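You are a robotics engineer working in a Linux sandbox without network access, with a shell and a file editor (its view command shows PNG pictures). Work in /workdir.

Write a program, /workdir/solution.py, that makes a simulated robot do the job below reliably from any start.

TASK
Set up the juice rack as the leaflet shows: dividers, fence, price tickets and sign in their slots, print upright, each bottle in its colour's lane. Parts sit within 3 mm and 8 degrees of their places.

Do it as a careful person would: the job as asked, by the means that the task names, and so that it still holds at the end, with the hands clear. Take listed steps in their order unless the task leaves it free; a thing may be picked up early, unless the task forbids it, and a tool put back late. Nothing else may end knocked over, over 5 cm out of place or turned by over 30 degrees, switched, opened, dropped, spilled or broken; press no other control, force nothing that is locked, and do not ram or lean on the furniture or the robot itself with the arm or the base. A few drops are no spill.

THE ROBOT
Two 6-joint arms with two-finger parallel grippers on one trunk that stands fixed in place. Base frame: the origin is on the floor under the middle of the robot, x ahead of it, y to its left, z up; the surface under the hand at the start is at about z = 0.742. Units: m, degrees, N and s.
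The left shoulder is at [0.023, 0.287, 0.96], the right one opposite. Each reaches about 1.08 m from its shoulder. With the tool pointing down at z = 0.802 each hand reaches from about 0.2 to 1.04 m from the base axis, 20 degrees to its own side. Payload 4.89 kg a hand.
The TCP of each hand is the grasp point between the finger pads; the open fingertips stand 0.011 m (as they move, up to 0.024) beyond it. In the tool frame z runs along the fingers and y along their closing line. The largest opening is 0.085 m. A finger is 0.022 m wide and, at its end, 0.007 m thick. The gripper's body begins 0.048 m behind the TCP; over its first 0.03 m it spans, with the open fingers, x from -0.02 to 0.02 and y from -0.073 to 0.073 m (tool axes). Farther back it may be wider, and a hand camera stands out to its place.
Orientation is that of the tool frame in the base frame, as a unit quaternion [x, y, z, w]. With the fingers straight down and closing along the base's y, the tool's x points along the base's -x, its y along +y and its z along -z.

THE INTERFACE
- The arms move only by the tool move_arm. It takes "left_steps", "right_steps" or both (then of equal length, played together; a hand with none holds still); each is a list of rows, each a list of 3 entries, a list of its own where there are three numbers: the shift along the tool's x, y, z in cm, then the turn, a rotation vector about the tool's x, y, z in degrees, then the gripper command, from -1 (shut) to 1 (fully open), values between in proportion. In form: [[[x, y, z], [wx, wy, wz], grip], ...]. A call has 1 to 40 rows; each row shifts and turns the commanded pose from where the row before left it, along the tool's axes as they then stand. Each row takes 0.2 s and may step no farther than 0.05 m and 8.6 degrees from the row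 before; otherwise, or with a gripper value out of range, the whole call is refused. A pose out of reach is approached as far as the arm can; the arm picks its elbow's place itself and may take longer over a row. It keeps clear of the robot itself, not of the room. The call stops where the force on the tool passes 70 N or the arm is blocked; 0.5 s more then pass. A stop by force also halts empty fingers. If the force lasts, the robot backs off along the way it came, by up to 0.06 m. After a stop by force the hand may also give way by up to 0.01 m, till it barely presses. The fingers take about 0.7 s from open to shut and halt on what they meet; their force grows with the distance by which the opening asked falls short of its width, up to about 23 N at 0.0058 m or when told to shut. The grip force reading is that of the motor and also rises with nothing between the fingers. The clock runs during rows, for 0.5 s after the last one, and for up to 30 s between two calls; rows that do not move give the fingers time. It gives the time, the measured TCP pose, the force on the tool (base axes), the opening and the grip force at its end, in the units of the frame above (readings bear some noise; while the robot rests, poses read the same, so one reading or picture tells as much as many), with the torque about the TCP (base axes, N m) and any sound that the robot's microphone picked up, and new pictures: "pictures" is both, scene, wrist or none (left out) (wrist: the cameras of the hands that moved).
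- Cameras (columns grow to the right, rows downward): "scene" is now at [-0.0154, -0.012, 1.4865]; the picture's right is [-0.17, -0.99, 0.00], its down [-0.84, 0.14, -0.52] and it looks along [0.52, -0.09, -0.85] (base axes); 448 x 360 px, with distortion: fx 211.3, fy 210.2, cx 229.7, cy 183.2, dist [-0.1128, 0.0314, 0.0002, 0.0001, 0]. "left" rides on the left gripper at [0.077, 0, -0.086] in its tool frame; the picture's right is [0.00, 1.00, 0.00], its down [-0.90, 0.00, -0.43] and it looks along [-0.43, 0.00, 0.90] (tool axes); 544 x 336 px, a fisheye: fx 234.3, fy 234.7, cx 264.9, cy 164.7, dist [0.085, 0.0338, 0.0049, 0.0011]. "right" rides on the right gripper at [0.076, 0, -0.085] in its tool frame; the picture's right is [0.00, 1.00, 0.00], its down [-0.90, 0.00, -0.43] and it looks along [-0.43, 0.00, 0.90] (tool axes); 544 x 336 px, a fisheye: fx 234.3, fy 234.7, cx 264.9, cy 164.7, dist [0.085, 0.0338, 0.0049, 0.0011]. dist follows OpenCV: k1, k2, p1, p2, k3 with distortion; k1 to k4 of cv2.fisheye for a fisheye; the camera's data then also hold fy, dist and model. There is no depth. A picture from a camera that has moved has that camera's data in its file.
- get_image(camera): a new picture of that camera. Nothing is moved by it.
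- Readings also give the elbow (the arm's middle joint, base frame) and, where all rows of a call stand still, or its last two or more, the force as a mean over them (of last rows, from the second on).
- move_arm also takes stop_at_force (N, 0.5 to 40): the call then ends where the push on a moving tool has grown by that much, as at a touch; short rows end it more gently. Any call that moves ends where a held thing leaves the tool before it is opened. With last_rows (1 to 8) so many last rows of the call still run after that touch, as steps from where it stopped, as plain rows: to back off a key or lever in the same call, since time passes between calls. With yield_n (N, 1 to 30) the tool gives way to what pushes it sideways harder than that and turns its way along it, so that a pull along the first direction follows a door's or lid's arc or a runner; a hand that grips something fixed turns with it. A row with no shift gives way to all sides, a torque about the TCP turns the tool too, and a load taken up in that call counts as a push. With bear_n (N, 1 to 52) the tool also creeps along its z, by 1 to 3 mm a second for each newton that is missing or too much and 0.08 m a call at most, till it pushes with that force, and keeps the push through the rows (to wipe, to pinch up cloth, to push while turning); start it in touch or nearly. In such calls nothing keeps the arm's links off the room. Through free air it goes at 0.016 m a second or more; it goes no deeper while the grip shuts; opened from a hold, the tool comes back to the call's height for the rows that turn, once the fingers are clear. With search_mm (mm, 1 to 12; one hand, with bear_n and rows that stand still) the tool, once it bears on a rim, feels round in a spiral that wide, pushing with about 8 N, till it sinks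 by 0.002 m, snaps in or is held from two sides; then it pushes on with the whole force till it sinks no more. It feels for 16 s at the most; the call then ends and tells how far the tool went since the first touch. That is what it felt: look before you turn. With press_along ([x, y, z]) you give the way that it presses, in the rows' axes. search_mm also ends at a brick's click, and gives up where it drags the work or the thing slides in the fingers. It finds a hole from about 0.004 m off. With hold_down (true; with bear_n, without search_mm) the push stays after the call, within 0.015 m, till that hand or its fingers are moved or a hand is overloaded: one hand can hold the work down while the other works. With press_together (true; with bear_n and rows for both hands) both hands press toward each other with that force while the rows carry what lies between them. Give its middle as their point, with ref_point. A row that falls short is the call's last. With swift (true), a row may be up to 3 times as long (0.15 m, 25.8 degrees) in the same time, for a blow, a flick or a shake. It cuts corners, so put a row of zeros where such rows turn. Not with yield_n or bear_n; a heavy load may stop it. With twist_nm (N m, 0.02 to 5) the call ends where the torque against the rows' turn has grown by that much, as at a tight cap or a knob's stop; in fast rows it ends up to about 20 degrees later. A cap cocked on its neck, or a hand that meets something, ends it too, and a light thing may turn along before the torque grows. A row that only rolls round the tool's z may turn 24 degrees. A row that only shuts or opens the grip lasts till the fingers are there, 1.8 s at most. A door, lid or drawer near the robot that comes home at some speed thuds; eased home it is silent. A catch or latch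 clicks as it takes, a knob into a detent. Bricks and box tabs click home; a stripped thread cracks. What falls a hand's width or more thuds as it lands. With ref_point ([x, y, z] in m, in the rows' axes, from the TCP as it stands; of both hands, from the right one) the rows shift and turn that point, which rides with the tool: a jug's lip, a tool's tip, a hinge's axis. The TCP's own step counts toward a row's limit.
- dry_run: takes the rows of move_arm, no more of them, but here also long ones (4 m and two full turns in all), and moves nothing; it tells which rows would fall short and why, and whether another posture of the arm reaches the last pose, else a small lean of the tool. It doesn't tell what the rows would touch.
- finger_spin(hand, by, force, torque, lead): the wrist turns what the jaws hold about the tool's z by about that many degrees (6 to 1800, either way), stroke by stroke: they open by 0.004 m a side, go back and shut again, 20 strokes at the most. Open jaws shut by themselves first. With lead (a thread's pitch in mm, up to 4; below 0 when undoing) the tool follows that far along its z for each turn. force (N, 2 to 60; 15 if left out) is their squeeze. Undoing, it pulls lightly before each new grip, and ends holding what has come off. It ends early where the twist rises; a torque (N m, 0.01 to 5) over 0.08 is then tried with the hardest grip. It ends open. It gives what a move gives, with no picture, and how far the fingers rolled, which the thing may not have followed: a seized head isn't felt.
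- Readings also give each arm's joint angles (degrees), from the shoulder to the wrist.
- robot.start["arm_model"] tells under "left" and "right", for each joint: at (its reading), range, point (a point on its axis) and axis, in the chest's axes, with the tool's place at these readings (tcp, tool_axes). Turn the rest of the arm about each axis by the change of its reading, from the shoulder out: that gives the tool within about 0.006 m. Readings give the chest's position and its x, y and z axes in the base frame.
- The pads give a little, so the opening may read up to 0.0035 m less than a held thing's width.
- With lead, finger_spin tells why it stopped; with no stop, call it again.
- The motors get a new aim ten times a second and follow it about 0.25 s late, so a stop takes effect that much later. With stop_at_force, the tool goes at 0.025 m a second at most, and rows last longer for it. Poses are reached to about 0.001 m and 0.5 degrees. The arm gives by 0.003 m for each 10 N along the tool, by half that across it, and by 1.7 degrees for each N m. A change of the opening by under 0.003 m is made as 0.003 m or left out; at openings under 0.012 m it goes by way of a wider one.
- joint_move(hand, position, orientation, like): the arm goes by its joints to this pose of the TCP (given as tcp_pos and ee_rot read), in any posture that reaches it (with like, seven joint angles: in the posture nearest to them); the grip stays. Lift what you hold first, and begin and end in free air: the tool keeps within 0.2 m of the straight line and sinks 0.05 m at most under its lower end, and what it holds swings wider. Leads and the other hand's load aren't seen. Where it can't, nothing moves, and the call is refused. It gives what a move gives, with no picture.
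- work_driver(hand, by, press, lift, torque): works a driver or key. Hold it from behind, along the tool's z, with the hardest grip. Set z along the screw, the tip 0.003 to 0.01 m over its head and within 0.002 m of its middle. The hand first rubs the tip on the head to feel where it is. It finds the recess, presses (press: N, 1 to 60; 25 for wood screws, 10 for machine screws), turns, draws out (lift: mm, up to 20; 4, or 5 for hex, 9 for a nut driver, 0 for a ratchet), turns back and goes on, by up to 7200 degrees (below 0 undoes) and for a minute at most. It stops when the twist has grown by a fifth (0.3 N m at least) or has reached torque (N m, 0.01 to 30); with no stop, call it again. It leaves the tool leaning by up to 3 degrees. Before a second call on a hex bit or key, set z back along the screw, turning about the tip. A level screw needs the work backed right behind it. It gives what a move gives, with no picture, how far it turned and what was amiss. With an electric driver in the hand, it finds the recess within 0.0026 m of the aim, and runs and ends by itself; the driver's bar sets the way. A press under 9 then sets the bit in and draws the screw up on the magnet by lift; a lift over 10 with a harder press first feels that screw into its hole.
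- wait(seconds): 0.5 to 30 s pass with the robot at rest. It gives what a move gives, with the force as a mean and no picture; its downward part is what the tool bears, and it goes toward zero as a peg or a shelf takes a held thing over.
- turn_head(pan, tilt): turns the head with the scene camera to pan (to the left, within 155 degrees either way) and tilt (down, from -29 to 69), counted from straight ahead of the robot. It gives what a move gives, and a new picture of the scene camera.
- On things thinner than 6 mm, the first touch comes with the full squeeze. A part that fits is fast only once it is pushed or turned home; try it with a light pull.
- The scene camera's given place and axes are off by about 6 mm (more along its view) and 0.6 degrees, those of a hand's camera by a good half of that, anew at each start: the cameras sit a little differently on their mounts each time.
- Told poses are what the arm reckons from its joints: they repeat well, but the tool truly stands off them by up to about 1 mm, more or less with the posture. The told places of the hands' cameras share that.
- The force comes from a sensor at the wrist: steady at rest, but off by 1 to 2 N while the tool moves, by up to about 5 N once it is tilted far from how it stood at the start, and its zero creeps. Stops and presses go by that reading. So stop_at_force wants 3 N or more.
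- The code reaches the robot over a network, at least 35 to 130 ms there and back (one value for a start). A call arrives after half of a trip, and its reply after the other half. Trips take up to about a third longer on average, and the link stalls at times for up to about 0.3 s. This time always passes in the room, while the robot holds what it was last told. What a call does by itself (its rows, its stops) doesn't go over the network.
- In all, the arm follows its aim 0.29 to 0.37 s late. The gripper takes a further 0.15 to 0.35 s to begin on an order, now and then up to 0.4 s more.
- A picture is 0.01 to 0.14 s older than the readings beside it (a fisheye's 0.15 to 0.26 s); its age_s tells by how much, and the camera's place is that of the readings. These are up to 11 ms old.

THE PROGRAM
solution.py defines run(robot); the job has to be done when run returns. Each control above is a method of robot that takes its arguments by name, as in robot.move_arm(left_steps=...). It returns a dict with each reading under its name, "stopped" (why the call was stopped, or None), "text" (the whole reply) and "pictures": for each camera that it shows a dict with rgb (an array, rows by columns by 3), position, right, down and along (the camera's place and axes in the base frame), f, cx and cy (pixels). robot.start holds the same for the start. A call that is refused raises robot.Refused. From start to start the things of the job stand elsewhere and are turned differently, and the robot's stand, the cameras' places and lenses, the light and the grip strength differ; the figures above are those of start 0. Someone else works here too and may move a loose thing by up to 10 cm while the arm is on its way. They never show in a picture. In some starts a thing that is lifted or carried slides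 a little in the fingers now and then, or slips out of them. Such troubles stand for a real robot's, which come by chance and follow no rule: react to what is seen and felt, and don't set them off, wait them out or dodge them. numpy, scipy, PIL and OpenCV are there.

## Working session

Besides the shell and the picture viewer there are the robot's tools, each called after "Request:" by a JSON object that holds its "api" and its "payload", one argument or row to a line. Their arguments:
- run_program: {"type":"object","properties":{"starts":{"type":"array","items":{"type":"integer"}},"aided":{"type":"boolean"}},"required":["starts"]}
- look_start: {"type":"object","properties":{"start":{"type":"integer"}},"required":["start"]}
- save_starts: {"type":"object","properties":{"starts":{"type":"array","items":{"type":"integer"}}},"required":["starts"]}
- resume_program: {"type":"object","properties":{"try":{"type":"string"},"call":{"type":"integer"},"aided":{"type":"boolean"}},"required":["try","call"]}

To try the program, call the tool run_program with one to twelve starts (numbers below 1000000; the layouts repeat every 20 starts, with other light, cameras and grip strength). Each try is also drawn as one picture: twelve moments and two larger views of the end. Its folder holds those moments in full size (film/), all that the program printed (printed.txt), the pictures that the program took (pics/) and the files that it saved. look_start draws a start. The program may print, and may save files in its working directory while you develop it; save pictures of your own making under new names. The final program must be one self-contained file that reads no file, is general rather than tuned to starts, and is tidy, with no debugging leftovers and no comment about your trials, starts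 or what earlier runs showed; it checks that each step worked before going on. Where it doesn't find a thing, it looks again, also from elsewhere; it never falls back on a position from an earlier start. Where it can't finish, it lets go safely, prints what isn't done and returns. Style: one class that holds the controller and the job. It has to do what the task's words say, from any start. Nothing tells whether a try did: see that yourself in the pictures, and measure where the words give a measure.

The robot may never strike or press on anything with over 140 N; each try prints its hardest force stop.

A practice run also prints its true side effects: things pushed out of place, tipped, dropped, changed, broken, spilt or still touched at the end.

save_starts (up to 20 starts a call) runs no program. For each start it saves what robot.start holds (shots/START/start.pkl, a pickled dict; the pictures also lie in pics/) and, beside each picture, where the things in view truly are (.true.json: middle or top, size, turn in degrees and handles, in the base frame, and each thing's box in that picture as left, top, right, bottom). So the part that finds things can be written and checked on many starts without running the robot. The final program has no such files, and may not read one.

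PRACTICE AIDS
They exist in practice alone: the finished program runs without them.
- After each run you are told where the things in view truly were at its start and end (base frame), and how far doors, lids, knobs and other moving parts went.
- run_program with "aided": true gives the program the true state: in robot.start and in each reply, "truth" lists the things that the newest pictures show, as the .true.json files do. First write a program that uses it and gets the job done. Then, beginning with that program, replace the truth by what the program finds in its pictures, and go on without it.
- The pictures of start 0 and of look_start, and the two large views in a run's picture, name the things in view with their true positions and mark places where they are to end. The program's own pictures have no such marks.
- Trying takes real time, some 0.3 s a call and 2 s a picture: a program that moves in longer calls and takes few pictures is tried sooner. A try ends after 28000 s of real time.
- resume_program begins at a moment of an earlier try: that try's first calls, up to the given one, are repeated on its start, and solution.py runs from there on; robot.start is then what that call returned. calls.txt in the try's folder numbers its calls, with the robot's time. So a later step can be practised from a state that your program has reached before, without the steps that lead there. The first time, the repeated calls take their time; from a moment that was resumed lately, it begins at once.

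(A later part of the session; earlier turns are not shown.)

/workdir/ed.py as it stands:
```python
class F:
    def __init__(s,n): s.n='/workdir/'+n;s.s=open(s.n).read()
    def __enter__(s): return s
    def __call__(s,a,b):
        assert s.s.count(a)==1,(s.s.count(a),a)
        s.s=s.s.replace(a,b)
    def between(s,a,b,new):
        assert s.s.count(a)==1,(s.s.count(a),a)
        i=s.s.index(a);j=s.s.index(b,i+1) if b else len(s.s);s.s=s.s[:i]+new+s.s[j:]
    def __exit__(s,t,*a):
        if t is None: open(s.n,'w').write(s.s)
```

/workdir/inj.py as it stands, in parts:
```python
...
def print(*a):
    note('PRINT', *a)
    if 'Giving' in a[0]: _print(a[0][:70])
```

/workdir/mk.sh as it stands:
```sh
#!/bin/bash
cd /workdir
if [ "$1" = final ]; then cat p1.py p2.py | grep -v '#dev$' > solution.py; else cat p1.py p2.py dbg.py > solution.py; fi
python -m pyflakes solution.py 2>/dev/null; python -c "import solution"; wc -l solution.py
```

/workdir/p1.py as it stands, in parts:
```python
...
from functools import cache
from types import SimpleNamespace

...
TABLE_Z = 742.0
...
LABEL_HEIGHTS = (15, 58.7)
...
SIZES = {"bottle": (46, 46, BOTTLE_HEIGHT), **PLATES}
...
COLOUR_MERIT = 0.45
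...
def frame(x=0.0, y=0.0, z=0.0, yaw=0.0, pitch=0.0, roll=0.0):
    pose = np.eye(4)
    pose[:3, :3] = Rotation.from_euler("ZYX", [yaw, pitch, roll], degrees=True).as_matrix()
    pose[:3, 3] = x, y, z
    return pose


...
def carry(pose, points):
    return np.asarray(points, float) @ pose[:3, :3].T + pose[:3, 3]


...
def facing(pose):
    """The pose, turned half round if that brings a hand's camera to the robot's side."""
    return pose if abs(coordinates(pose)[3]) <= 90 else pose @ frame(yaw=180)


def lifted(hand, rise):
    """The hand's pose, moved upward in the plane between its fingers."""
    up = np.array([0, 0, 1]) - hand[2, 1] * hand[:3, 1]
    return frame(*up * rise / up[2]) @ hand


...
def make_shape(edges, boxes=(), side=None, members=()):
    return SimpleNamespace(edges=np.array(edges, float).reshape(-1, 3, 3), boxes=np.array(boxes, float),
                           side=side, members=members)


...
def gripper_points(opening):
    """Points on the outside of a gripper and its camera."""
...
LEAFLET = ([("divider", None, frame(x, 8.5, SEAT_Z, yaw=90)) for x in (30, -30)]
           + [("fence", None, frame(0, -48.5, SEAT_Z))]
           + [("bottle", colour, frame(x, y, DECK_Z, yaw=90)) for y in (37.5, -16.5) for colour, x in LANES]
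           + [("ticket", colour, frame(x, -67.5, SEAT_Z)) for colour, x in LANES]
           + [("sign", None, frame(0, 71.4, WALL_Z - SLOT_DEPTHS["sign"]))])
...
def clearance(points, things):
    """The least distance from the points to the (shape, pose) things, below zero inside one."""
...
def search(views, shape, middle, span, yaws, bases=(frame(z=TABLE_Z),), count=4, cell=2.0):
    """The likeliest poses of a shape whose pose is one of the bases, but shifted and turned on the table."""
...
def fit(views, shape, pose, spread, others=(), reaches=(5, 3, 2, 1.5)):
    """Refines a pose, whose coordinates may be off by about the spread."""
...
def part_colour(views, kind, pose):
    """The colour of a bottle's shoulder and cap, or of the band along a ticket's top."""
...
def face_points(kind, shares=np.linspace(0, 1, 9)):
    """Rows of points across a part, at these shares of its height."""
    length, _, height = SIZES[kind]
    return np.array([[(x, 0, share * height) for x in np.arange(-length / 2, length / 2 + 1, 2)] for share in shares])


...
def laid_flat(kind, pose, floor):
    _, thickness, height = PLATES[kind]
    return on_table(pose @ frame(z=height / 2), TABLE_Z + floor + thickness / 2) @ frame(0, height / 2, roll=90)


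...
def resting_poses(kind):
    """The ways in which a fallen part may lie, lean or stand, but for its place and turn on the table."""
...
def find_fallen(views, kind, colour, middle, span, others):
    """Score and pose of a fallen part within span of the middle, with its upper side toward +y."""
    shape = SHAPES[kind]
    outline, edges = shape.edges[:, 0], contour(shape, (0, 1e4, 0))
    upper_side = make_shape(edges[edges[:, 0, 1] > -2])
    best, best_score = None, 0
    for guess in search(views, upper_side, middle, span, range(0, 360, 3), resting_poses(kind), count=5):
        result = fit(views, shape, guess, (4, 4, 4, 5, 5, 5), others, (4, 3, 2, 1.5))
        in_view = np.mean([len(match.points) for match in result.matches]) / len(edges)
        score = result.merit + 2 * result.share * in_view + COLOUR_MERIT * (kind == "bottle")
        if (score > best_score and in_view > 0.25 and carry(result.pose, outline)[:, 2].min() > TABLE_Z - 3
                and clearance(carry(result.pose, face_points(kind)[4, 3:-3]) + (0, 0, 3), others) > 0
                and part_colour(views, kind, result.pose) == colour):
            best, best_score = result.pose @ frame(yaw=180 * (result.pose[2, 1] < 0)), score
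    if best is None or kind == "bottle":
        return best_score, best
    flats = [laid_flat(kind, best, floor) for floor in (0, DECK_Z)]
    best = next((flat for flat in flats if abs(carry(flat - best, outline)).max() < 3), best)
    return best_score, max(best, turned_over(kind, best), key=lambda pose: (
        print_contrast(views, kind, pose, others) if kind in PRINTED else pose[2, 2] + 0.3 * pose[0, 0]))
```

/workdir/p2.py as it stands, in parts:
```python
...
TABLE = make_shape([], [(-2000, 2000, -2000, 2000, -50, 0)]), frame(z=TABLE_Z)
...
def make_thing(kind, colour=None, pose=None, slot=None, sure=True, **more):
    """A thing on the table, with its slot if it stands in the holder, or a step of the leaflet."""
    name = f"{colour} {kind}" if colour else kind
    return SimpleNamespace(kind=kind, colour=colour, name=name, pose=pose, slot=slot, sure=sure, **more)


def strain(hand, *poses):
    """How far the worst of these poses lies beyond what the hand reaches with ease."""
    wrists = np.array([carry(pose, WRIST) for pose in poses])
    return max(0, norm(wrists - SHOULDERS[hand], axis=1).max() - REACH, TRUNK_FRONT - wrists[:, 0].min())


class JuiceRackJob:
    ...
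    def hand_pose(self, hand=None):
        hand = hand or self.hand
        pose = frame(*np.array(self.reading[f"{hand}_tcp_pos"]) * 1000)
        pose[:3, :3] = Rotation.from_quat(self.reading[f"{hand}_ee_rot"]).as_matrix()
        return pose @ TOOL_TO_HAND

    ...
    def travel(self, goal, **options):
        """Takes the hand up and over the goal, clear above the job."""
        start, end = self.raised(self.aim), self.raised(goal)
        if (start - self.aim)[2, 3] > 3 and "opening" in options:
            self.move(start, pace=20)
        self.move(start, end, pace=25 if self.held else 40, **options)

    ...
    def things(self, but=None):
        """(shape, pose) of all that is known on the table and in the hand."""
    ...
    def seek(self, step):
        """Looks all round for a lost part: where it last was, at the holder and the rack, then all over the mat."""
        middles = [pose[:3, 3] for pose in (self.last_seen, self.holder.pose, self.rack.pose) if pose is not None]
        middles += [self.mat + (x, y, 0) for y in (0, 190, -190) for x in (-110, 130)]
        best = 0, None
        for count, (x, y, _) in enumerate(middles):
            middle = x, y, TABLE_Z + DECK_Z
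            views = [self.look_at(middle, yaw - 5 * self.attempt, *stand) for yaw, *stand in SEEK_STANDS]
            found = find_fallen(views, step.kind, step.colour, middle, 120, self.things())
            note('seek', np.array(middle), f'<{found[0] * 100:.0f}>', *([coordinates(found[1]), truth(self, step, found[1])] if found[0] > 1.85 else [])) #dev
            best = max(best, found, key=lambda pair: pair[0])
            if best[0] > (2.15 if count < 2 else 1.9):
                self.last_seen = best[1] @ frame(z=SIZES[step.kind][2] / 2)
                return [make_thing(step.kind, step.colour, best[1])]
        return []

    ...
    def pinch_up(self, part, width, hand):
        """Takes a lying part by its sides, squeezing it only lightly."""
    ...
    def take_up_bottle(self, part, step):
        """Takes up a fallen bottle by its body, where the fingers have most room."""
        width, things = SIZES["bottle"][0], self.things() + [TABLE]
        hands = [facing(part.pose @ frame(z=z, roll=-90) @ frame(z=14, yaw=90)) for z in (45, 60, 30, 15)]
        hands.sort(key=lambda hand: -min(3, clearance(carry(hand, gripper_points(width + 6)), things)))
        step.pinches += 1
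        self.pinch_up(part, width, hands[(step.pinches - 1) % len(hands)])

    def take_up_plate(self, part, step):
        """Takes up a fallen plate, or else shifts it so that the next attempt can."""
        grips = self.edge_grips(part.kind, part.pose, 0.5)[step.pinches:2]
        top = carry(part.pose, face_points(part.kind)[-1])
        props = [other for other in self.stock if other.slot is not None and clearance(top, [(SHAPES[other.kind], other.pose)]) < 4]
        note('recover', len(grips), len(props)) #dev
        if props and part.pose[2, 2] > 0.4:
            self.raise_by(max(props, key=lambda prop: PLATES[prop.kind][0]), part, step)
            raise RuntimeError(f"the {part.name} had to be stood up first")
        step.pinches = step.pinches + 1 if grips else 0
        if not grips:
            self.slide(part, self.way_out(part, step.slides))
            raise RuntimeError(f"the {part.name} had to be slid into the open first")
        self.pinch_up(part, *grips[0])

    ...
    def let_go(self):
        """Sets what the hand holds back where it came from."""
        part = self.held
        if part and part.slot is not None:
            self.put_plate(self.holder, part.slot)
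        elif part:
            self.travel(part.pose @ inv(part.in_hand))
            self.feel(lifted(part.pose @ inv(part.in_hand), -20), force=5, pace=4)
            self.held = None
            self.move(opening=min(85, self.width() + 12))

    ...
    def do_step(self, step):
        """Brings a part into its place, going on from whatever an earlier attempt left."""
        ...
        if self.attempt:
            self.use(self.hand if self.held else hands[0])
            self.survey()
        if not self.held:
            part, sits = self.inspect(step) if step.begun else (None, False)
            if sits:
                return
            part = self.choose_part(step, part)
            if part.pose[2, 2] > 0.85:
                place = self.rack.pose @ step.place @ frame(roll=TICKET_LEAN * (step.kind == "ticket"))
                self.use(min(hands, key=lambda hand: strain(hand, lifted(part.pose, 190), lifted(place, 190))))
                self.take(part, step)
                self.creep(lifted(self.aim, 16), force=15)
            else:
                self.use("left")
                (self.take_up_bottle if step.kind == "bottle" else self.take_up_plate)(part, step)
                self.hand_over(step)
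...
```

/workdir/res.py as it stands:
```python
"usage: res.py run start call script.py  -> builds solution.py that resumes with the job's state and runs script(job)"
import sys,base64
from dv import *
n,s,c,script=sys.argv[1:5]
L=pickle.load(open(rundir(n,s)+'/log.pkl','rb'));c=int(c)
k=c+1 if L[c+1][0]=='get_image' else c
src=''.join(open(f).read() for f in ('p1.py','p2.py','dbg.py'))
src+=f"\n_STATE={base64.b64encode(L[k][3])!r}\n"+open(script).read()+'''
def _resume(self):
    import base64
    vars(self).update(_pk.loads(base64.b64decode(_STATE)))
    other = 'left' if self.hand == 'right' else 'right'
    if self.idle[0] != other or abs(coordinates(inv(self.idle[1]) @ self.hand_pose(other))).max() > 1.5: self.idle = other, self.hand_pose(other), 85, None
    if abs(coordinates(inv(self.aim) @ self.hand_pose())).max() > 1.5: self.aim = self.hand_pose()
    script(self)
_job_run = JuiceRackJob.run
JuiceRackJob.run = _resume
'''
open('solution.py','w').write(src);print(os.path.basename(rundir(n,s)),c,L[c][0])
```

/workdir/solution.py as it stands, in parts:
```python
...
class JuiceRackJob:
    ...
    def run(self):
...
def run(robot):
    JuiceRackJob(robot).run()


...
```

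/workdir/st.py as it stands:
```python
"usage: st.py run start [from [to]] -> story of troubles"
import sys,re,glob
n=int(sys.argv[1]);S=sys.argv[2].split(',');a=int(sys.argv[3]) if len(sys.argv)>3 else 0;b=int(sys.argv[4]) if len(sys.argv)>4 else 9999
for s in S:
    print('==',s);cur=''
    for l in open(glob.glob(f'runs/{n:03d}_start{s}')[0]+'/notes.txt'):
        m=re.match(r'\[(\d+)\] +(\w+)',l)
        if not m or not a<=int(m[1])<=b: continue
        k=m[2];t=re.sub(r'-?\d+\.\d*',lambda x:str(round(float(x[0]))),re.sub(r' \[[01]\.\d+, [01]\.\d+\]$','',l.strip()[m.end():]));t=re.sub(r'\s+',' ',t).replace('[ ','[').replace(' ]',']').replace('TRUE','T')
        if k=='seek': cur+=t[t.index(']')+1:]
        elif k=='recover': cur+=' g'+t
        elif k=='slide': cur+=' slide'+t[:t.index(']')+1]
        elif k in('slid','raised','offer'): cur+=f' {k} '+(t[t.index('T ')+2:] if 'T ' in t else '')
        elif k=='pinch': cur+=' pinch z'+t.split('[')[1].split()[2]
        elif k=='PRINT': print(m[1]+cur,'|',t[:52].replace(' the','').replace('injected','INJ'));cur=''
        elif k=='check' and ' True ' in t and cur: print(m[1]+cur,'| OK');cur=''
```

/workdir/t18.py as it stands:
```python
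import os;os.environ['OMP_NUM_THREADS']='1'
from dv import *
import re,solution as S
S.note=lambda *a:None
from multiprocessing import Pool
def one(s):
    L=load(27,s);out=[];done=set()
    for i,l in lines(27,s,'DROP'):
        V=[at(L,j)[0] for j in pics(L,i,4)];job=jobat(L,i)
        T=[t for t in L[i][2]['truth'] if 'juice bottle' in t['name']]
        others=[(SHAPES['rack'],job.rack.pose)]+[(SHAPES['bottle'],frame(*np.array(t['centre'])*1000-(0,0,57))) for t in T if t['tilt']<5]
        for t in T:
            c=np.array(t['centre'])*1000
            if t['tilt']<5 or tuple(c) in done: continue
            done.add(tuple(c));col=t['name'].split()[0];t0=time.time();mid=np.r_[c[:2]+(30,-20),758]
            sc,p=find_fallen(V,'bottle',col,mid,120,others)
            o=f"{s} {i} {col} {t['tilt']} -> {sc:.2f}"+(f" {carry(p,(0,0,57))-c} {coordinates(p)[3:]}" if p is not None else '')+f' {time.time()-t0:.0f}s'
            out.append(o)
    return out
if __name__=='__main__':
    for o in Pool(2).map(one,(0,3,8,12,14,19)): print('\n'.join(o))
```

Request:
{"api": "run_program", "payload": {
  "starts": [12,15,17,0,3,8,10,19],
  "aided": true
}}

```text
start 12: the program ran to its end; ended at 840 s after 312 calls; force stops 0; side effects: none; picture: runs/030_start12/film.png
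truly, at the start (base frame, m): grey juice rack middle [0.585, -0.076, 0.804], turned 22.0 degrees; red sign middle [0.566, 0.161, 0.781], turned 1.0 degrees; clear fence middle [0.567, 0.116, 0.779], turned 1.0 degrees; white divider middle [0.607, 0.072, 0.775], turned 1.0 degrees; white divider middle [0.494, 0.069, 0.775], turned 1.0 degrees; pink price ticket middle [0.404, 0.067, 0.767], turned 1.0 degrees; yellow price ticket middle [0.421, 0.158, 0.767], turned 1.0 degrees; green price ticket middle [0.423, 0.113, 0.767], turned 1.0 degrees; pink juice bottle middle [0.579, -0.239, 0.803], turned -105.0 degrees; pink juice bottle middle [0.456, -0.309, 0.803], turned -96.0 degrees; yellow juice bottle middle [0.519, -0.307, 0.803], turned -88.0 degrees; yellow juice bottle middle [0.453, -0.243, 0.803], turned -62.0 degrees; green juice bottle middle [0.582, -0.305, 0.803], turned -71.0 degrees; green juice bottle middle [0.516, -0.241, 0.803], turned -79.0 degrees; grey parts holder middle [0.518, 0.115, 0.75], turned -89.0 degrees; orange t-shirt middle [0.731, -0.48, 0.762], its own corners (two of the hem, then the upper outer ends) [[0.681, -0.503, 0.743], [0.735, -0.474, 0.742], [0.764, -0.542, 0.741], [0.687, -0.365, 0.741]], the middle of its top edge [0.776, -0.445, 0.742], 22% lying open
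truly, at the end (base frame, m): grey juice rack middle [0.585, -0.076, 0.804], turned 22.0 degrees; red sign middle [0.559, -0.01, 0.888], turned 22.0 degrees; clear fence middle [0.603, -0.121, 0.78], turned 22.0 degrees; white divider middle [0.61, -0.057, 0.776], turned -68.0 degrees; white divider middle [0.554, -0.079, 0.776], turned -68.0 degrees; pink price ticket middle [0.555, -0.162, 0.768], turned 22.0 degrees; yellow price ticket middle [0.611, -0.14, 0.768], turned 22.0 degrees; green price ticket middle [0.666, -0.118, 0.768], turned 22.0 degrees; pink juice bottle middle [0.516, -0.064, 0.815], turned -105.0 degrees; pink juice bottle middle [0.536, -0.114, 0.815], turned -94.0 degrees; yellow juice bottle middle [0.593, -0.091, 0.815], turned -17.0 degrees; yellow juice bottle middle [0.57, -0.041, 0.815], turned -56.0 degrees; green juice bottle middle [0.646, -0.069, 0.815], turned -70.0 degrees; green juice bottle middle [0.628, -0.019, 0.815], turned -78.0 degrees; silver stem middle [0.65, 0.388, 0.796], turned 90.0 degrees; yellow collar middle [0.597, 0.387, 0.762], turned 90.0 degrees
real 1339

start 15: the program ran to its end; ended at 1610 s after 442 calls; force stops 0; side effects: juice pink is still touched; juice pink was dropped, not set down; juice yellow was dropped, not set down; juice green was dropped, not set down; picture: runs/030_start15/film.png
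truly, at the start (base frame, m): grey juice rack middle [0.359, -0.02, 0.804], turned -15.0 degrees; red sign middle [0.469, 0.215, 0.781], turned 0.0 degrees; clear fence middle [0.469, 0.17, 0.779], turned 0.0 degrees; white divider middle [0.507, 0.125, 0.775], turned 0.0 degrees; white divider middle [0.394, 0.125, 0.775], turned 0.0 degrees; pink price ticket middle [0.304, 0.125, 0.767], turned 0.0 degrees; yellow price ticket middle [0.324, 0.215, 0.767], turned 0.0 degrees; green price ticket middle [0.324, 0.17, 0.767], turned 0.0 degrees; pink juice bottle middle [0.516, -0.196, 0.803], turned -107.0 degrees; pink juice bottle middle [0.39, -0.261, 0.803], turned -98.0 degrees; yellow juice bottle middle [0.453, -0.262, 0.803], turned -90.0 degrees; yellow juice bottle middle [0.39, -0.195, 0.803], turned -64.0 degrees; green juice bottle middle [0.516, -0.262, 0.803], turned -73.0 degrees; green juice bottle middle [0.453, -0.196, 0.803], turned -81.0 degrees; silver foot middle [0.514, 0.295, 0.761], turned 90.0 degrees; grey parts holder middle [0.419, 0.17, 0.75], turned -90.0 degrees
truly, at the end (base frame, m): grey juice rack middle [0.358, -0.02, 0.804], turned -15.0 degrees; red sign middle [0.469, 0.215, 0.781], turned 0.0 degrees; clear fence middle [0.346, -0.067, 0.78], turned -15.0 degrees; white divider middle [0.389, -0.019, 0.776], turned 75.0 degrees; white divider middle [0.332, -0.004, 0.776], turned 75.0 degrees; pink price ticket middle [0.304, 0.125, 0.767], turned 0.0 degrees; yellow price ticket middle [0.324, 0.215, 0.767], turned 0.0 degrees; green price ticket middle [0.324, 0.17, 0.767], turned 0.0 degrees; pink juice bottle middle [0.31, 0.033, 0.815], turned -107.0 degrees; pink juice bottle middle [0.182, -0.198, 0.755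], turned 4.0 degrees; yellow juice bottle middle [0.368, 0.017, 0.815], turned -98.0 degrees; yellow juice bottle middle [0.391, -0.198, 0.803], turned -64.0 degrees; green juice bottle middle [0.426, 0.001, 0.815], turned -72.0 degrees; green juice bottle middle [0.428, -0.163, 0.797], turned -79.0 degrees; silver stem middle [0.55, 0.438, 0.796], turned 90.0 degrees; red ticket holder middle [0.522, 0.382, 0.766], turned -180.0 degrees
Giving up: 12 attempts at the green bottle failed. Not done: green bot
real 4209

start 17: the program ran to its end; ended at 1805 s after 464 calls; force stops 0; side effects: none; picture: runs/030_start17/film.png
truly, at the start (base frame, m): grey juice rack middle [0.578, -0.078, 0.804], turned 146.0 degrees; red sign middle [0.519, 0.165, 0.781], turned 0.0 degrees; clear fence middle [0.519, 0.12, 0.779], turned 0.0 degrees; white divider middle [0.557, 0.075, 0.775], turned 0.0 degrees; white divider middle [0.444, 0.075, 0.775], turned 0.0 degrees; pink price ticket middle [0.354, 0.075, 0.767], turned 0.0 degrees; yellow price ticket middle [0.374, 0.165, 0.767], turned 0.0 degrees; green price ticket middle [0.374, 0.12, 0.767], turned 0.0 degrees; pink juice bottle middle [0.532, -0.247, 0.803], turned -107.0 degrees; pink juice bottle middle [0.406, -0.313, 0.803], turned -98.0 degrees; yellow juice bottle middle [0.469, -0.313, 0.803], turned -90.0 degrees; yellow juice bottle middle [0.406, -0.247, 0.803], turned -64.0 degrees; green juice bottle middle [0.532, -0.313, 0.803], turned -73.0 degrees; green juice bottle middle [0.469, -0.247, 0.803], turned -81.0 degrees; silver foot middle [0.564, 0.245, 0.761], turned 90.0 degrees; grey parts holder middle [0.469, 0.12, 0.75], turned -90.0 degrees
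truly, at the end (base frame, m): grey juice rack middle [0.578, -0.078, 0.804], turned 146.0 degrees; red sign middle [0.519, 0.165, 0.781], turned 0.0 degrees; clear fence middle [0.606, -0.038, 0.78], turned -34.0 degrees; white divider middle [0.549, -0.069, 0.776], turned 56.0 degrees; white divider middle [0.598, -0.102, 0.776], turned 56.0 degrees; pink price ticket middle [0.354, 0.075, 0.767], turned 0.0 degrees; yellow price ticket middle [0.374, 0.165, 0.767], turned 0.0 degrees; green price ticket middle [0.374, 0.12, 0.767], turned 0.0 degrees; pink juice bottle middle [0.607, -0.144, 0.815], turned -107.0 degrees; pink juice bottle middle [0.401, -0.313, 0.803], turned -96.0 degrees; yellow juice bottle middle [0.511, -0.276, 0.769], turned -142.0 degrees; yellow juice bottle middle [0.558, -0.109, 0.815], turned -63.0 degrees; green juice bottle middle [0.507, -0.075, 0.815], turned -73.0 degrees; green juice bottle middle [0.447, -0.304, 0.78], turned 158.0 degrees; silver stem middle [0.6, 0.388, 0.796], turned 90.0 degrees; yellow collar middle [0.547, 0.387, 0.762], turned 90.0 degrees
Giving up: 12 attempts at the green bottle failed. Not done: green bot
real 4693

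start 0: the program ran to its end; ended at 1483 s after 456 calls; force stops 0; side effects: none; picture: runs/030_start0/film.png
truly, at the start (base frame, m): grey juice rack middle [0.497, -0.022, 0.804], turned -6.0 degrees; red sign middle [0.469, 0.215, 0.781], turned 0.0 degrees; clear fence middle [0.469, 0.17, 0.779], turned 0.0 degrees; white divider middle [0.507, 0.125, 0.775], turned 0.0 degrees; white divider middle [0.394, 0.125, 0.775], turned 0.0 degrees; pink price ticket middle [0.304, 0.125, 0.767], turned 0.0 degrees; yellow price ticket middle [0.324, 0.215, 0.767], turned 0.0 degrees; green price ticket middle [0.324, 0.17, 0.767], turned 0.0 degrees; pink juice bottle middle [0.458, -0.16, 0.803], turned -105.0 degrees; pink juice bottle middle [0.335, -0.23, 0.803], turned -96.0 degrees; yellow juice bottle middle [0.398, -0.228, 0.803], turned -88.0 degrees; yellow juice bottle middle [0.332, -0.164, 0.803], turned -62.0 degrees; green juice bottle middle [0.461, -0.225, 0.803], turned -71.0 degrees; green juice bottle middle [0.395, -0.162, 0.803], turned -79.0 degrees; grey parts holder middle [0.419, 0.17, 0.75], turned -90.0 degrees; silver foot middle [0.514, 0.295, 0.761], turned 90.0 degrees
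truly, at the end (base frame, m): grey juice rack middle [0.497, -0.022, 0.804], turned -6.0 degrees; red sign middle [0.506, 0.049, 0.888], turned -6.0 degrees; clear fence middle [0.492, -0.07, 0.78], turned -6.0 degrees; white divider middle [0.528, -0.017, 0.776], turned 84.0 degrees; white divider middle [0.468, -0.01, 0.776], turned 84.0 degrees; pink price ticket middle [0.43, -0.084, 0.768], turned -6.0 degrees; yellow price ticket middle [0.49, -0.089, 0.768], turned -6.0 degrees; green price ticket middle [0.55, -0.096, 0.768], turned -6.0 degrees; pink juice bottle middle [0.442, 0.022, 0.815], turned -105.0 degrees; pink juice bottle middle [0.435, -0.032, 0.815], turned -17.0 degrees; yellow juice bottle middle [0.496, -0.038, 0.815], turned 6.0 degrees; yellow juice bottle middle [0.501, 0.015, 0.815], turned -66.0 degrees; green juice bottle middle [0.561, 0.009, 0.815], turned -71.0 degrees; green juice bottle middle [0.556, -0.046, 0.815], turned -79.0 degrees; silver stem middle [0.55, 0.438, 0.796], turned 90.0 degrees; yellow collar middle [0.497, 0.437, 0.762], turned 90.0 degrees
real 3496

start 3: the program ran to its end; ended at 2265 s after 604 calls; force stops 0; side effects: juice pink is still touched; picture: runs/030_start3/film.png
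truly, at the start (base frame, m): grey juice rack middle [0.452, -0.087, 0.804], turned 75.0 degrees; red sign middle [0.479, 0.161, 0.781], turned 3.0 degrees; clear fence middle [0.482, 0.116, 0.779], turned 3.0 degrees; white divider middle [0.522, 0.072, 0.775], turned 3.0 degrees; white divider middle [0.409, 0.067, 0.775], turned 3.0 degrees; pink price ticket middle [0.319, 0.063, 0.767], turned 3.0 degrees; yellow price ticket middle [0.335, 0.154, 0.767], turned 3.0 degrees; green price ticket middle [0.337, 0.109, 0.767], turned 3.0 degrees; pink juice bottle middle [0.532, -0.247, 0.803], turned -107.0 degrees; pink juice bottle middle [0.406, -0.313, 0.803], turned -98.0 degrees; yellow juice bottle middle [0.469, -0.313, 0.803], turned -90.0 degrees; yellow juice bottle middle [0.406, -0.247, 0.803], turned -64.0 degrees; green juice bottle middle [0.532, -0.313, 0.803], turned -73.0 degrees; green juice bottle middle [0.469, -0.247, 0.803], turned -81.0 degrees; orange t-shirt middle [0.681, -0.48, 0.762], its own corners (two of the hem, then the upper outer ends) [[0.631, -0.503, 0.743], [0.685, -0.474, 0.742], [0.714, -0.542, 0.741], [0.637, -0.365, 0.741]], the middle of its top edge [0.726, -0.445, 0.742], 22% lying open; bottle tray middle [0.469, -0.28, 0.756], turned -90.0 degrees
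truly, at the end (base frame, m): grey juice rack middle [0.452, -0.087, 0.804], turned 75.0 degrees; red sign middle [0.479, 0.16, 0.781], turned 3.0 degrees; clear fence middle [0.496, -0.099, 0.78], turned 75.0 degrees; white divider middle [0.45, -0.056, 0.776], turned -15.0 degrees; white divider middle [0.435, -0.114, 0.776], turned -15.0 degrees; yellow price ticket middle [0.335, 0.154, 0.767], turned 3.0 degrees; green price ticket middle [0.337, 0.109, 0.767], turned 3.0 degrees; pink juice bottle middle [0.72, -0.18, 0.906], turned -13.0 degrees; pink juice bottle middle [0.401, -0.134, 0.815], turned 114.0 degrees; yellow juice bottle middle [0.415, -0.078, 0.815], turned -90.0 degrees; yellow juice bottle middle [0.468, -0.092, 0.815], turned 83.0 degrees; green juice bottle middle [0.484, -0.032, 0.815], turned -60.0 degrees; green juice bottle middle [0.431, -0.02, 0.815], turned -79.0 degrees; rack leaflet middle [0.843, -0.093, 0.873], turned -90.0 degrees; orange t-shirt middle [0.681, -0.48, 0.762], its own corners (two of the hem, then the upper outer ends) [[0.631, -0.503, 0.743], [0.685, -0.474, 0.742], [0.714, -0.542, 0.741], [0.637, -0.365, 0.741]], the middle of its top edge [0.726, -0.445, 0.742], 22% lying open; folded orange t-shirt middle [0.402, -0.491, 0.771], turned -91.0 degrees
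Giving up: 12 attempts at the pink bottle failed. Not done: pink bottl
real 5552

start 8: the program ran to its end; ended at 574 s after 258 calls; force stops 0; side effects: none; picture: runs/030_start8/film.png
truly, at the start (base frame, m): grey juice rack middle [0.371, 0.068, 0.804], turned 99.0 degrees; red sign middle [0.479, 0.308, 0.781], turned 1.0 degrees; clear fence middle [0.48, 0.263, 0.779], turned 1.0 degrees; white divider middle [0.519, 0.218, 0.775], turned 1.0 degrees; white divider middle [0.406, 0.216, 0.775], turned 1.0 degrees; pink price ticket middle [0.316, 0.214, 0.767], turned 1.0 degrees; yellow price ticket middle [0.334, 0.304, 0.767], turned 1.0 degrees; green price ticket middle [0.335, 0.259, 0.767], turned 1.0 degrees; pink juice bottle middle [0.482, -0.097, 0.803], turned -107.0 degrees; pink juice bottle middle [0.356, -0.163, 0.803], turned -98.0 degrees; yellow juice bottle middle [0.419, -0.163, 0.803], turned -90.0 degrees; yellow juice bottle middle [0.356, -0.097, 0.803], turned -64.0 degrees; green juice bottle middle [0.482, -0.163, 0.803], turned -73.0 degrees; green juice bottle middle [0.419, -0.097, 0.803], turned -81.0 degrees; silver foot middle [0.514, 0.395, 0.761], turned 90.0 degrees; red ticket holder middle [0.522, 0.482, 0.766], turned 180.0 degrees
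truly, at the end (base frame, m): grey juice rack middle [0.371, 0.068, 0.804], turned 99.0 degrees; red sign middle [0.301, 0.056, 0.888], turned -81.0 degrees; clear fence middle [0.419, 0.075, 0.78], turned -81.0 degrees; white divider middle [0.358, 0.096, 0.776], turned 9.0 degrees; white divider middle [0.367, 0.037, 0.776], turned 9.0 degrees; pink price ticket middle [0.447, 0.018, 0.768], turned -81.0 degrees; yellow price ticket middle [0.438, 0.078, 0.768], turned -81.0 degrees; green price ticket middle [0.43, 0.137, 0.768], turned -81.0 degrees; pink juice bottle middle [0.398, 0.011, 0.815], turned -107.0 degrees; pink juice bottle middle [0.343, 0.001, 0.815], turned -98.0 degrees; yellow juice bottle middle [0.388, 0.07, 0.815], turned -90.0 degrees; yellow juice bottle middle [0.334, 0.062, 0.815], turned -64.0 degrees; green juice bottle middle [0.325, 0.12, 0.815], turned -73.0 degrees; green juice bottle middle [0.379, 0.129, 0.815], turned -81.0 degrees; silver stem middle [0.55, 0.538, 0.796], turned 90.0 degrees; yellow collar middle [0.497, 0.537, 0.762], turned 90.0 degrees
real 791

start 10: the program ran to its end; ended at 607 s after 270 calls; force stops 0; side effects: none; picture: runs/030_start10/film.png
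truly, at the start (base frame, m): grey juice rack middle [0.652, -0.016, 0.804], turned 171.0 degrees; red sign middle [0.669, 0.215, 0.781], turned 0.0 degrees; clear fence middle [0.669, 0.17, 0.779], turned 0.0 degrees; white divider middle [0.707, 0.125, 0.775], turned 0.0 degrees; white divider middle [0.594, 0.125, 0.775], turned 0.0 degrees; pink price ticket middle [0.504, 0.125, 0.767], turned 0.0 degrees; yellow price ticket middle [0.524, 0.215, 0.767], turned 0.0 degrees; green price ticket middle [0.524, 0.17, 0.767], turned 0.0 degrees; pink juice bottle middle [0.661, -0.185, 0.803], turned -103.0 degrees; pink juice bottle middle [0.539, -0.259, 0.803], turned -94.0 degrees; yellow juice bottle middle [0.602, -0.255, 0.803], turned -86.0 degrees; yellow juice bottle middle [0.535, -0.193, 0.803], turned -60.0 degrees; green juice bottle middle [0.665, -0.251, 0.803], turned -69.0 degrees; green juice bottle middle [0.598, -0.189, 0.803], turned -77.0 degrees; bottle tray middle [0.6, -0.222, 0.756], turned -86.0 degrees; folded orange t-shirt middle [0.549, -0.425, 0.771], turned -89.0 degrees
truly, at the end (base frame, m): grey juice rack middle [0.652, -0.016, 0.804], turned 171.0 degrees; red sign middle [0.641, -0.086, 0.888], turned -9.0 degrees; clear fence middle [0.66, 0.032, 0.78], turned -9.0 degrees; white divider middle [0.62, -0.02, 0.776], turned 81.0 degrees; white divider middle [0.679, -0.029, 0.776], turned 81.0 degrees; pink price ticket middle [0.722, 0.043, 0.768], turned -9.0 degrees; yellow price ticket middle [0.662, 0.052, 0.768], turned -9.0 degrees; green price ticket middle [0.604, 0.062, 0.768], turned -9.0 degrees; pink juice bottle middle [0.704, -0.063, 0.815], turned -104.0 degrees; pink juice bottle middle [0.713,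 -0.009, 0.815], turned -94.0 degrees; yellow juice bottle middle [0.655, 0.002, 0.815], turned -96.0 degrees; yellow juice bottle middle [0.645, -0.052, 0.815], turned -61.0 degrees; green juice bottle middle [0.594, 0.01, 0.815], turned -69.0 degrees; green juice bottle middle [0.586, -0.043, 0.815], turned -77.0 degrees; silver stem middle [0.75, 0.438, 0.796], turned 90.0 degrees; yellow collar middle [0.697, 0.437, 0.762], turned 90.0 degrees
real 845

start 19: the program ran to its end; ended at 3112 s after 734 calls; force stops 0; side effects: none; picture: runs/030_start19/film.png
truly, at the start (base frame, m): grey juice rack middle [0.55, -0.086, 0.804], turned 155.0 degrees; red sign middle [0.519, 0.165, 0.781], turned 0.0 degrees; clear fence middle [0.519, 0.12, 0.779], turned 0.0 degrees; white divider middle [0.557, 0.075, 0.775], turned 0.0 degrees; white divider middle [0.444, 0.075, 0.775], turned 0.0 degrees; pink price ticket middle [0.354, 0.075, 0.767], turned 0.0 degrees; yellow price ticket middle [0.374, 0.165, 0.767], turned 0.0 degrees; green price ticket middle [0.374, 0.12, 0.767], turned 0.0 degrees; pink juice bottle middle [0.532, -0.247, 0.803], turned -107.0 degrees; pink juice bottle middle [0.406, -0.313, 0.803], turned -98.0 degrees; yellow juice bottle middle [0.469, -0.313, 0.803], turned -90.0 degrees; yellow juice bottle middle [0.406, -0.247, 0.803], turned -64.0 degrees; green juice bottle middle [0.532, -0.313, 0.803], turned -73.0 degrees; green juice bottle middle [0.469, -0.247, 0.803], turned -81.0 degrees; grey parts holder middle [0.469, 0.12, 0.75], turned -90.0 degrees; orange t-shirt middle [0.681, -0.48, 0.762], its own corners (two of the hem, then the upper outer ends) [[0.63, -0.503, 0.743], [0.685, -0.474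, 0.742], [0.713, -0.542, 0.741], [0.637, -0.365, 0.741]], the middle of its top edge [0.726, -0.445, 0.742], 22% lying open
truly, at the end (base frame, m): grey juice rack middle [0.55, -0.085, 0.804], turned 155.0 degrees; red sign middle [0.519, 0.165, 0.781], turned 0.0 degrees; clear fence middle [0.571, -0.041, 0.78], turned -25.0 degrees; white divider middle [0.519, -0.081, 0.776], turned 65.0 degrees; white divider middle [0.574, -0.107, 0.776], turned 65.0 degrees; pink price ticket middle [0.354, 0.076, 0.767], turned 0.0 degrees; yellow price ticket middle [0.374, 0.166, 0.767], turned 0.0 degrees; green price ticket middle [0.374, 0.121, 0.767], turned 0.0 degrees; pink juice bottle middle [0.588, -0.145, 0.815], turned 4.0 degrees; pink juice bottle middle [0.408, -0.313, 0.803], turned -99.0 degrees; yellow juice bottle middle [0.47, -0.314, 0.803], turned -92.0 degrees; yellow juice bottle middle [0.535, -0.12, 0.815], turned -64.0 degrees; green juice bottle middle [0.48, -0.095, 0.815], turned -73.0 degrees; green juice bottle middle [0.531, -0.189, 0.765], turned -110.0 degrees; silver stem middle [0.6, 0.388, 0.796], turned 90.0 degrees; yellow collar middle [0.547, 0.387, 0.762], turned 90.0 degrees
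Giving up: 12 attempts at the green bottle failed. Not done: green bot
real 7954
```

```bash
cd /workdir && ./mk.sh && python st.py 30 12,0,10,15,17,3,19 | cut -c1-170; grep -h 'out of reach' runs/030_start{15,3,19,17}/notes.txt | sed 's/.*hand out of reach, approached as far as the arm can: row [0-9-]* (row [0-9]*: //' | cut -c1-40 | sort | uniq -c
```

```text
1279 solution.py
== 12
89 |  green bottle: green bottle left fingers
116 |  yellow bottle: [INJ down]
157 |  yellow bottle: [INJ transit]
209 <196> [533 -200 781 -118 2 101] T [0 0 17] 101 <0> <215> [518 -192 776 -120 -2 100] T [0 1 0] 101 pinch z-3 offer [-1 1 0] 46 | OK
216 |  pink bottle: [INJ transit]
== 0
151 |  yellow bottle: [INJ transit]
253 <139> <0> <158> <134> <149> <0> <0> <133> <254> [439 -143 768 2 4 82] T [0 0 1] 82 pinch z-5 offer [1 1 1] 45 | OK
260 |  pink bottle: [INJ transit]
354 <131> <128> <131> <138> <129> <131> <141> <250> [374 -158 766 1 -2 80] T [0 1 1] 81 pinch z-3 offer [1 1 1] 46 | OK
== 10
106 |  yellow bottle: [INJ transit]
== 15
110 |  yellow bottle: [INJ down]
135 |  pink bottle: [INJ transit]
226 <0> <126> <0> <0> <154> <110> <114> <0> <114> | OK
233 |  green bottle: [INJ transit]
264 <203> [427 -120 758 1 2 46] T [0 -1 0] 51 <0> <137> |  green bottle: hand met something on its way
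283 <251> [427 -118 760 5 -3 50] T [0 0 0] 51 |  green bottle: hand met something on its way
300 <233> [427 -118 760 4 -2 50] T [0 0 1] 51 |  green bottle: hand met something on its way
317 <230> [427 -118 760 4 -2 50] T [0 0 1] 51 |  green bottle: hand met something on its way
334 <233> [427 -118 759 4 -2 50] T [-1 0 1] 51 |  green bottle: hand met something on its way
353 <232> [427 -118 759 4 -2 50] T [-1 0 1] 51 |  green bottle: hand met something on its way
370 <221> [427 -117 760 4 -2 51] T [-1 0 1] 51 |  green bottle: hand met something on its way
387 <226> [427 -117 760 4 -2 51] T [-1 0 1] 51 |  green bottle: hand met something on its way
404 <222> [427 -117 760 4 -2 51] T [-1 0 2] 51 |  green bottle: hand met something on its way
423 <226> [427 -117 760 4 -2 51] T [-1 0 1] 51 |  green bottle: hand met something on its way
440 <222> [427 -118 759 4 -2 51] T [-1 0 1] 51 |  green bottle: hand met something on its way
440 |  Giving up: 12 attempts at green bottle failed. 
== 17
91 |  green bottle: [INJ transit]
118 |  yellow bottle: yellow bottle left fingers
136 <221> [435 -274 765 26 2 69] T [-1 1 2] 69 |  yellow bottle: hand met something on its way
172 |  green bottle: no green bottle is in sight
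178 |  green bottle: green bottle is not where it was
213 <202> [481 -206 765 7 0 88] T [0 2 16] 90 <0> <142> pinch z-4 offer [0 0 16] 48 |  green bottle: green bottle is not where it was
299 <168> <0> <146> <111> <141> <0> <0> <141> <166> |  green bottle: no green bottle is in sight
303 |  green bottle: green bottle is not where it was
309 |  green bottle: green bottle is not where it was
328 <218> [495 -257 816 -39 1 119] T [-1 1 -1] 125 pinch z-4 offer [0 -5 -1] 64 |  green bottle: green bottle is not where it was
410 <161> <0> <136> <100> <135> <0> <0> <162> <170> |  green bottle: no green bottle is in sight
416 |  green bottle: green bottle is not where it was
422 |  green bottle: green bottle is not where it was
457 <200> [492 -254 816 -36 1 119] T [0 1 -1] 124 <0> <144> pinch z-4 offer [1 -31 -20] 117 |  green bottle: green bottle is not where it was
459 |  green bottle: stopped in row 17 (left hand): he
459 |  Giving up: 12 attempts at green bottle failed. 
== 3
105 |  yellow bottle: [INJ transit]
119 <243> [401 -221 773 -177 -2 35] T [1 0 1] 35 |  yellow bottle: arm fell short
134 <251> [401 -219 772 -179 0 34] T [1 1 1] 35 |  yellow bottle: arm fell short
161 |  pink bottle: [INJ transit]
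253 <126> <117> <128> <130> <155> <121> <131> <244> [421 -346 767 178 3 89] T [1 2 0] 90 pinch z-4 offer [1 1 0] 46 |  pink bottle: it is not seen sitting in its place
272 |  yellow bottle: no yellow bottle is in sight
362 <129> <0> <149> <133> <0> <0> <0> <226> [390 -258 761 -173 -1 59] T [0 -1 2] 56 pinch z-4 offer [0 -1 2] 42 |  yellow bottle: it is not seen sitting in its place
388 |  pink bottle: [INJ transit]
437 <131> <116> <132> <128> <220> [715 -239 763 169 0 89] T [1 2 0] 90 pinch z9 pinch z8 |  pink bottle: fingers did not get down beside th
454 <234> [714 -239 763 169 0 89] T [0 1 0] 90 |  pink bottle: hand met something on its way
470 <237> [714 -239 762 169 0 89] T [1 1 0] 90 |  pink bottle: arm fell short
485 <222> [714 -239 762 169 -1 89] T [0 1 0] 90 |  pink bottle: arm fell short
503 <226> [714 -239 763 169 2 89] T [1 1 0] 90 pinch z8 pinch z8 |  pink bottle: fingers did not get down beside th
519 <231> [714 -239 764 169 -3 90] T [1 1 0] 90 |  pink bottle: arm fell short
534 <248> [714 -239 762 169 1 89] T [0 2 0] 90 |  pink bottle: arm fell short
549 <242> [714 -239 764 169 -1 90] T [0 1 1] 90 |  pink bottle: arm fell short
565 <249> [714 -239 764 169 1 89] T [0 1 1] 90 |  pink bottle: hand met something on its way
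582 <242> [714 -239 763 169 1 89] T [0 1 1] 90 |  pink bottle: hand met something on its way
603 <237> [714 -239 762 169 1 89] T [0 2 0] 90 pinch z0 |  pink bottle: arm fell short
603 |  Giving up: 12 attempts at pink bottle failed. N
604 |  The left hand could not be drawn clear: arm fel
== 19
20 |  survey: views of rack disagree
99 |  green bottle: [INJ transit]
132 <202> [476 -169 762 71 0 89] T [0 2 1] 90 <0> <0> |  green bottle: hand met something on its way
175 |  pink bottle: [INJ transit]
198 <219> [534 -210 768 -13 -2 89] T [1 0 17] 90 pinch z-3 offer [0 -1 17] 48 |  pink bottle: pink bottle is not where it was
240 <222> [530 -227 767 -14 3 89] T [0 1 1] 90 pinch z-4 offer [0 1 2] 46 |  pink bottle: it is not seen sitting in its place
259 |  green bottle: no green bottle is in sight
274 <218> [476 -168 762 70 -1 89] T [-1 2 1] 90 |  green bottle: hand met something on its way
305 <206> [476 -168 763 70 -1 89] T [-1 2 1] 90 <0> <135> |  green bottle: hand met something on its way
336 <205> [476 -168 763 70 0 89] T [-1 2 1] 90 <0> <142> |  green bottle: hand met something on its way
367 <201> [476 -168 763 70 -1 89] T [-1 1 1] 90 <0> <139> |  green bottle: hand met something on its way
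448 <164> <0> <164> <126> <122> <0> <0> <117> <208> [476 -168 765 70 3 90] T [-1 0 1] 90 |  green bottle: hand met something on its way
479 <200> [476 -169 768 71 0 93] T [-1 0 1] 90 <107> <141> |  green bottle: hand met something on its way
558 <185> <112> <140> <106> <128> <0> <0> <122> <212> [476 -168 765 70 4 91] T [-1 0 2] 90 |  green bottle: hand met something on its way
589 <197> [476 -168 766 70 0 91] T [-1 0 1] 90 <103> <145> |  green bottle: hand met something on its way
622 <196> [476 -168 763 70 -3 89] T [-1 2 1] 90 <0> <161> |  green bottle: hand met something on its way
653 <197> [477 -168 762 70 -3 89] T [-1 2 1] 90 <0> <132> |  green bottle: hand met something on its way
732 <187> [476 -168 764 70 -1 90] T [-1 1 1] 90 <0> <134> <131> <121> <0> <0> <128> <208> [476 -168 764 70 4 90] T [-1 0 1] 90 |  green bottle: hand met something on its 
732 |  Giving up: 12 attempts at green bottle failed. 
     10 joint 3 at its end (1 is at the shoulder
```

```bash
cd /workdir && python - <<'E'
from ed import F
with F('p1.py') as r:
    r.between('''    upper_side = make_shape(''','''    flats = [laid_flat(kind, best, floor)''','''    upper_side = make_shape(edges[edges[:, 0, 1] > -2])

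    def scored(guess):
        result = fit(views, shape, guess, (4, 4, 4, 5, 5, 5), others, (4, 3, 2, 1.5))
        in_view = np.mean([len(match.points) for match in result.matches]) / len(edges)
        possible = (in_view > 0.25 and carry(result.pose, outline)[:, 2].min() > TABLE_Z - 3
                    and clearance(carry(result.pose, face_points(kind)[4, 3:-3]) + (0, 0, 3), others) > 0
                    and part_colour(views, kind, result.pose) == colour)
        score = result.merit + 2 * result.share * in_view + COLOUR_MERIT * (kind == "bottle")
        return score * possible, result.pose @ frame(yaw=180 * (result.pose[2, 1] < 0))

    guesses = search(views, upper_side, middle, span, range(0, 360, 3), resting_poses(kind), count=5)
    if kind == "bottle":
        guesses = [guess for guess in guesses if part_colour(views, kind, guess) == colour]
    score, best = max(map(scored, guesses), key=itemgetter(0), default=(0, None))
    if not score:
        return 0, None
    if kind == "bottle":
        # The edges of the label are easily taken for those of the foot and the shoulder.
        return max((scored(best @ frame(z=way * LABEL_HEIGHTS[0])) for way in (-1, 0, 1)), key=itemgetter(0))
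''')
    r('return best_score, max(best, turned','return score, max(best, turned')
    r('''from types import''','''from operator import itemgetter
from types import''')
with F('p2.py') as r:
    r.s=r.s.replace('key=lambda pair: pair[0]','key=itemgetter(0)')
    r('''where it last was, at the holder and the rack, then all over the mat."""
        middles = [pose[:3, 3] for pose in (self.last_seen, self.holder.pose, self.rack.pose) if pose is not None]
''','''where it last was, where it came from, at the rack, then all over the mat."""
        source = frame(*self.mat + (-30, -200, 0)) if step.kind == "bottle" else self.holder.pose
        middles = [pose[:3, 3] for pose in (self.last_seen, source, self.rack.pose) if pose is not None]
''')
    r.between('''        width, things = SIZES["bottle"][0]''','''    def take_up_plate''','''        width, things = SIZES["bottle"][0], self.things() + [TABLE]

        def room(hand):
            return clearance(np.vstack([carry(lifted(hand, rise), gripper_points(width + 6)) for rise in (0, 30)]), things)

        grips = [(pose, facing(pose @ frame(z=z, roll=-90) @ frame(z=14, yaw=90)))
                 for z in (45, 20, 65) for pose in (part.pose @ frame(yaw=spin) for spin in (0, -20, 20, -35, 35))]
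        grips.sort(key=lambda grip: strain("left", grip[1]) - min(3, room(grip[1])))
        part.pose, hand = grips[step.pinches]
        step.pinches += 1
        self.pinch_up(part, width, hand)

''')
    r('if part.pose[2, 2] > 0.85:','if part.pose[2, 2] > (0.45 if step.kind == "bottle" else 0.85):')
    r('''            self.travel(part.pose @ inv(part.in_hand))
''','''            self.travel(part.pose @ inv(part.in_hand), exact=False)
''')
E
./mk.sh; python t18.py; cat > tmp/s_one.py <<'E'
def script(self):
    k=len(self.placed);kind,colour,place=LEAFLET[k];self.held=None;self.last_seen=self.hand_pose()
    step=make_thing(kind, colour, place=place, begun=True, pinches=0, slides=[])
    for self.attempt in range(1,5):
        try: self.do_step(step);print('done');break
        except RuntimeError as e: print(e)
E
python res.py 30 15 233 tmp/s_one.py; sed -n '232,236p' runs/030_start15/calls.txt | cut -c1-100
```

```text
1295 solution.py
0 27 yellow 90 -> 2.54 [-0.51  0.22 -1.08] [172.07   1.27  89.69] 57s
0 43 pink 51 -> 2.12 [-0.26  0.84 -1.94] [ 5.07 -3.61 49.43] 60s
0 43 green 53 -> 1.65 [-38.74  98.11 -25.39] [-88.09   0.57  89.28] 59s
3 27 pink 95 -> 2.12 [-0.07  1.27 -0.56] [38.2  -0.48 94.72] 61s
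8 27 pink 113 -> 2.10 [0.09 0.14 0.34] [-17.22  -0.07 112.97] 58s
8 27 green 74 -> 2.30 [-1.09 -0.56 -0.31] [76.64 -0.09 73.87] 63s
12 27 yellow 90 -> 1.98 [-1.1   0.59 -1.43] [-89.32  -5.34  90.57] 49s
12 43 pink 117 -> 2.27 [-0.24  0.22 -0.82] [  7.79  -0.44 117.95] 56s

19 27 pink 90 -> 2.47 [ 0.15  1.43 -0.76] [-114.7    -5.54   88.85] 58s
19 43 pink 90 -> 2.17 [-0.04  0.87 -0.26] [-90.01  -0.17  90.91] 49s
19 43 yellow 108 -> 2.38 [0.54 0.81 0.88] [-115.7     0.2   107.95] 58s
030_start15 233 move_arm
232 742.1 s move_arm
233 744.6 s move_arm
234 746.6 s move_arm
235 746.7 s get_image
236 751.3 s move_arm
```

```bash
cd /workdir && cp solution.py tmp/res_keep.py && OMP_NUM_THREADS=1 python - <<'E' 2>&1 | head -24 | cut -c1-140
import cProfile,pstats,t18
cProfile.run('t18.one(3)','tmp/prof');pstats.Stats('tmp/prof').strip_dirs().sort_stats('cumtime').print_stats(14)
E
```

```text
Thu Dec 24 18:13:46 2026    tmp/prof

         4026105 function calls (4014821 primitive calls) in 34.063 seconds

   Ordered by: cumulative time
   List reduced from 328 to 14 due to restriction <14>

   ncalls  tottime  percall  cumtime  percall filename:lineno(function)
        1    0.000    0.000   34.063   34.063 {built-in method builtins.exec}
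        1    0.002    0.002   34.063   34.063 <string>:1(<module>)
        1    0.002    0.002   34.062   34.062 t18.py:6(one)
        1    0.003    0.003   33.927   33.927 p1.py:553(find_fallen)
        1    3.552    3.552   27.751   27.751 p1.py:311(search)
      874    0.162    0.000   15.935    0.018 {built-in method builtins.sum}
      158    0.002    0.000   15.538    0.098 p1.py:317(field)
      790    0.016    0.000   15.387    0.019 p1.py:319(<genexpr>)
      632    0.454    0.001   14.820    0.023 p1.py:302(edge_field)
     1930    0.716    0.000   12.682    0.007 p1.py:277(in_sight)
8900/1930    3.855    0.000    9.617    0.005 p1.py:192(hidden_by)
  1200720    8.026    0.000    8.026    0.000 {scaleAdd}
    58327    6.056    0.000    6.056    0.000 {method 'reduce' of 'numpy.ufunc' objects}
 4996/698    0.003    0.000    5.962    0.009 {built-in method builtins.max}
```

Request:
{"api": "resume_program", "payload": {
  "try": "030_start15",
  "call": 233,
  "aided": true
}}

```text
start 15: the program ran to its end; ended at 921 s after 56 calls; force stops 0; side effects: juice pink is still touched; juice pink was dropped, not set down; juice green was dropped, not set down; juice yellow was dropped, not set down; picture: runs/031_start15/film.png
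truly, at the start (base frame, m): grey juice rack middle [0.359, -0.02, 0.804], turned -15.0 degrees; red sign middle [0.469, 0.215, 0.781], turned 0.0 degrees; clear fence middle [0.469, 0.17, 0.779], turned 0.0 degrees; white divider middle [0.507, 0.125, 0.775], turned 0.0 degrees; white divider middle [0.394, 0.125, 0.775], turned 0.0 degrees; pink price ticket middle [0.304, 0.125, 0.767], turned 0.0 degrees; yellow price ticket middle [0.324, 0.215, 0.767], turned 0.0 degrees; green price ticket middle [0.324, 0.17, 0.767], turned 0.0 degrees; pink juice bottle middle [0.516, -0.196, 0.803], turned -107.0 degrees; pink juice bottle middle [0.39, -0.261, 0.803], turned -98.0 degrees; yellow juice bottle middle [0.453, -0.262, 0.803], turned -90.0 degrees; yellow juice bottle middle [0.39, -0.195, 0.803], turned -64.0 degrees; green juice bottle middle [0.516, -0.262, 0.803], turned -73.0 degrees; green juice bottle middle [0.453, -0.196, 0.803], turned -81.0 degrees; silver foot middle [0.514, 0.295, 0.761], turned 90.0 degrees; grey parts holder middle [0.419, 0.17, 0.75], turned -90.0 degrees
truly, at the end (base frame, m): grey juice rack middle [0.358, -0.02, 0.804], turned -15.0 degrees; red sign middle [0.469, 0.215, 0.781], turned 0.0 degrees; clear fence middle [0.346, -0.067, 0.78], turned -15.0 degrees; white divider middle [0.39, -0.019, 0.776], turned 75.0 degrees; white divider middle [0.332, -0.004, 0.776], turned 75.0 degrees; pink price ticket middle [0.304, 0.125, 0.767], turned 0.0 degrees; yellow price ticket middle [0.324, 0.215, 0.767], turned 0.0 degrees; green price ticket middle [0.324, 0.17, 0.767], turned 0.0 degrees; pink juice bottle middle [0.31, 0.033, 0.815], turned -107.0 degrees; pink juice bottle middle [0.182, -0.198, 0.755],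 turned 4.0 degrees; yellow juice bottle middle [0.368, 0.017, 0.815], turned -98.0 degrees; yellow juice bottle middle [0.389, -0.2, 0.803], turned -68.0 degrees; green juice bottle middle [0.426, 0.001, 0.815], turned -73.0 degrees; green juice bottle middle [0.413, -0.052, 0.815], turned -26.0 degrees; silver stem middle [0.55, 0.438, 0.796], turned 90.0 degrees; grey parts holder middle [0.419, 0.17, 0.75], turned -90.0 degrees
it is not seen sitting in its place
done
real 375
```

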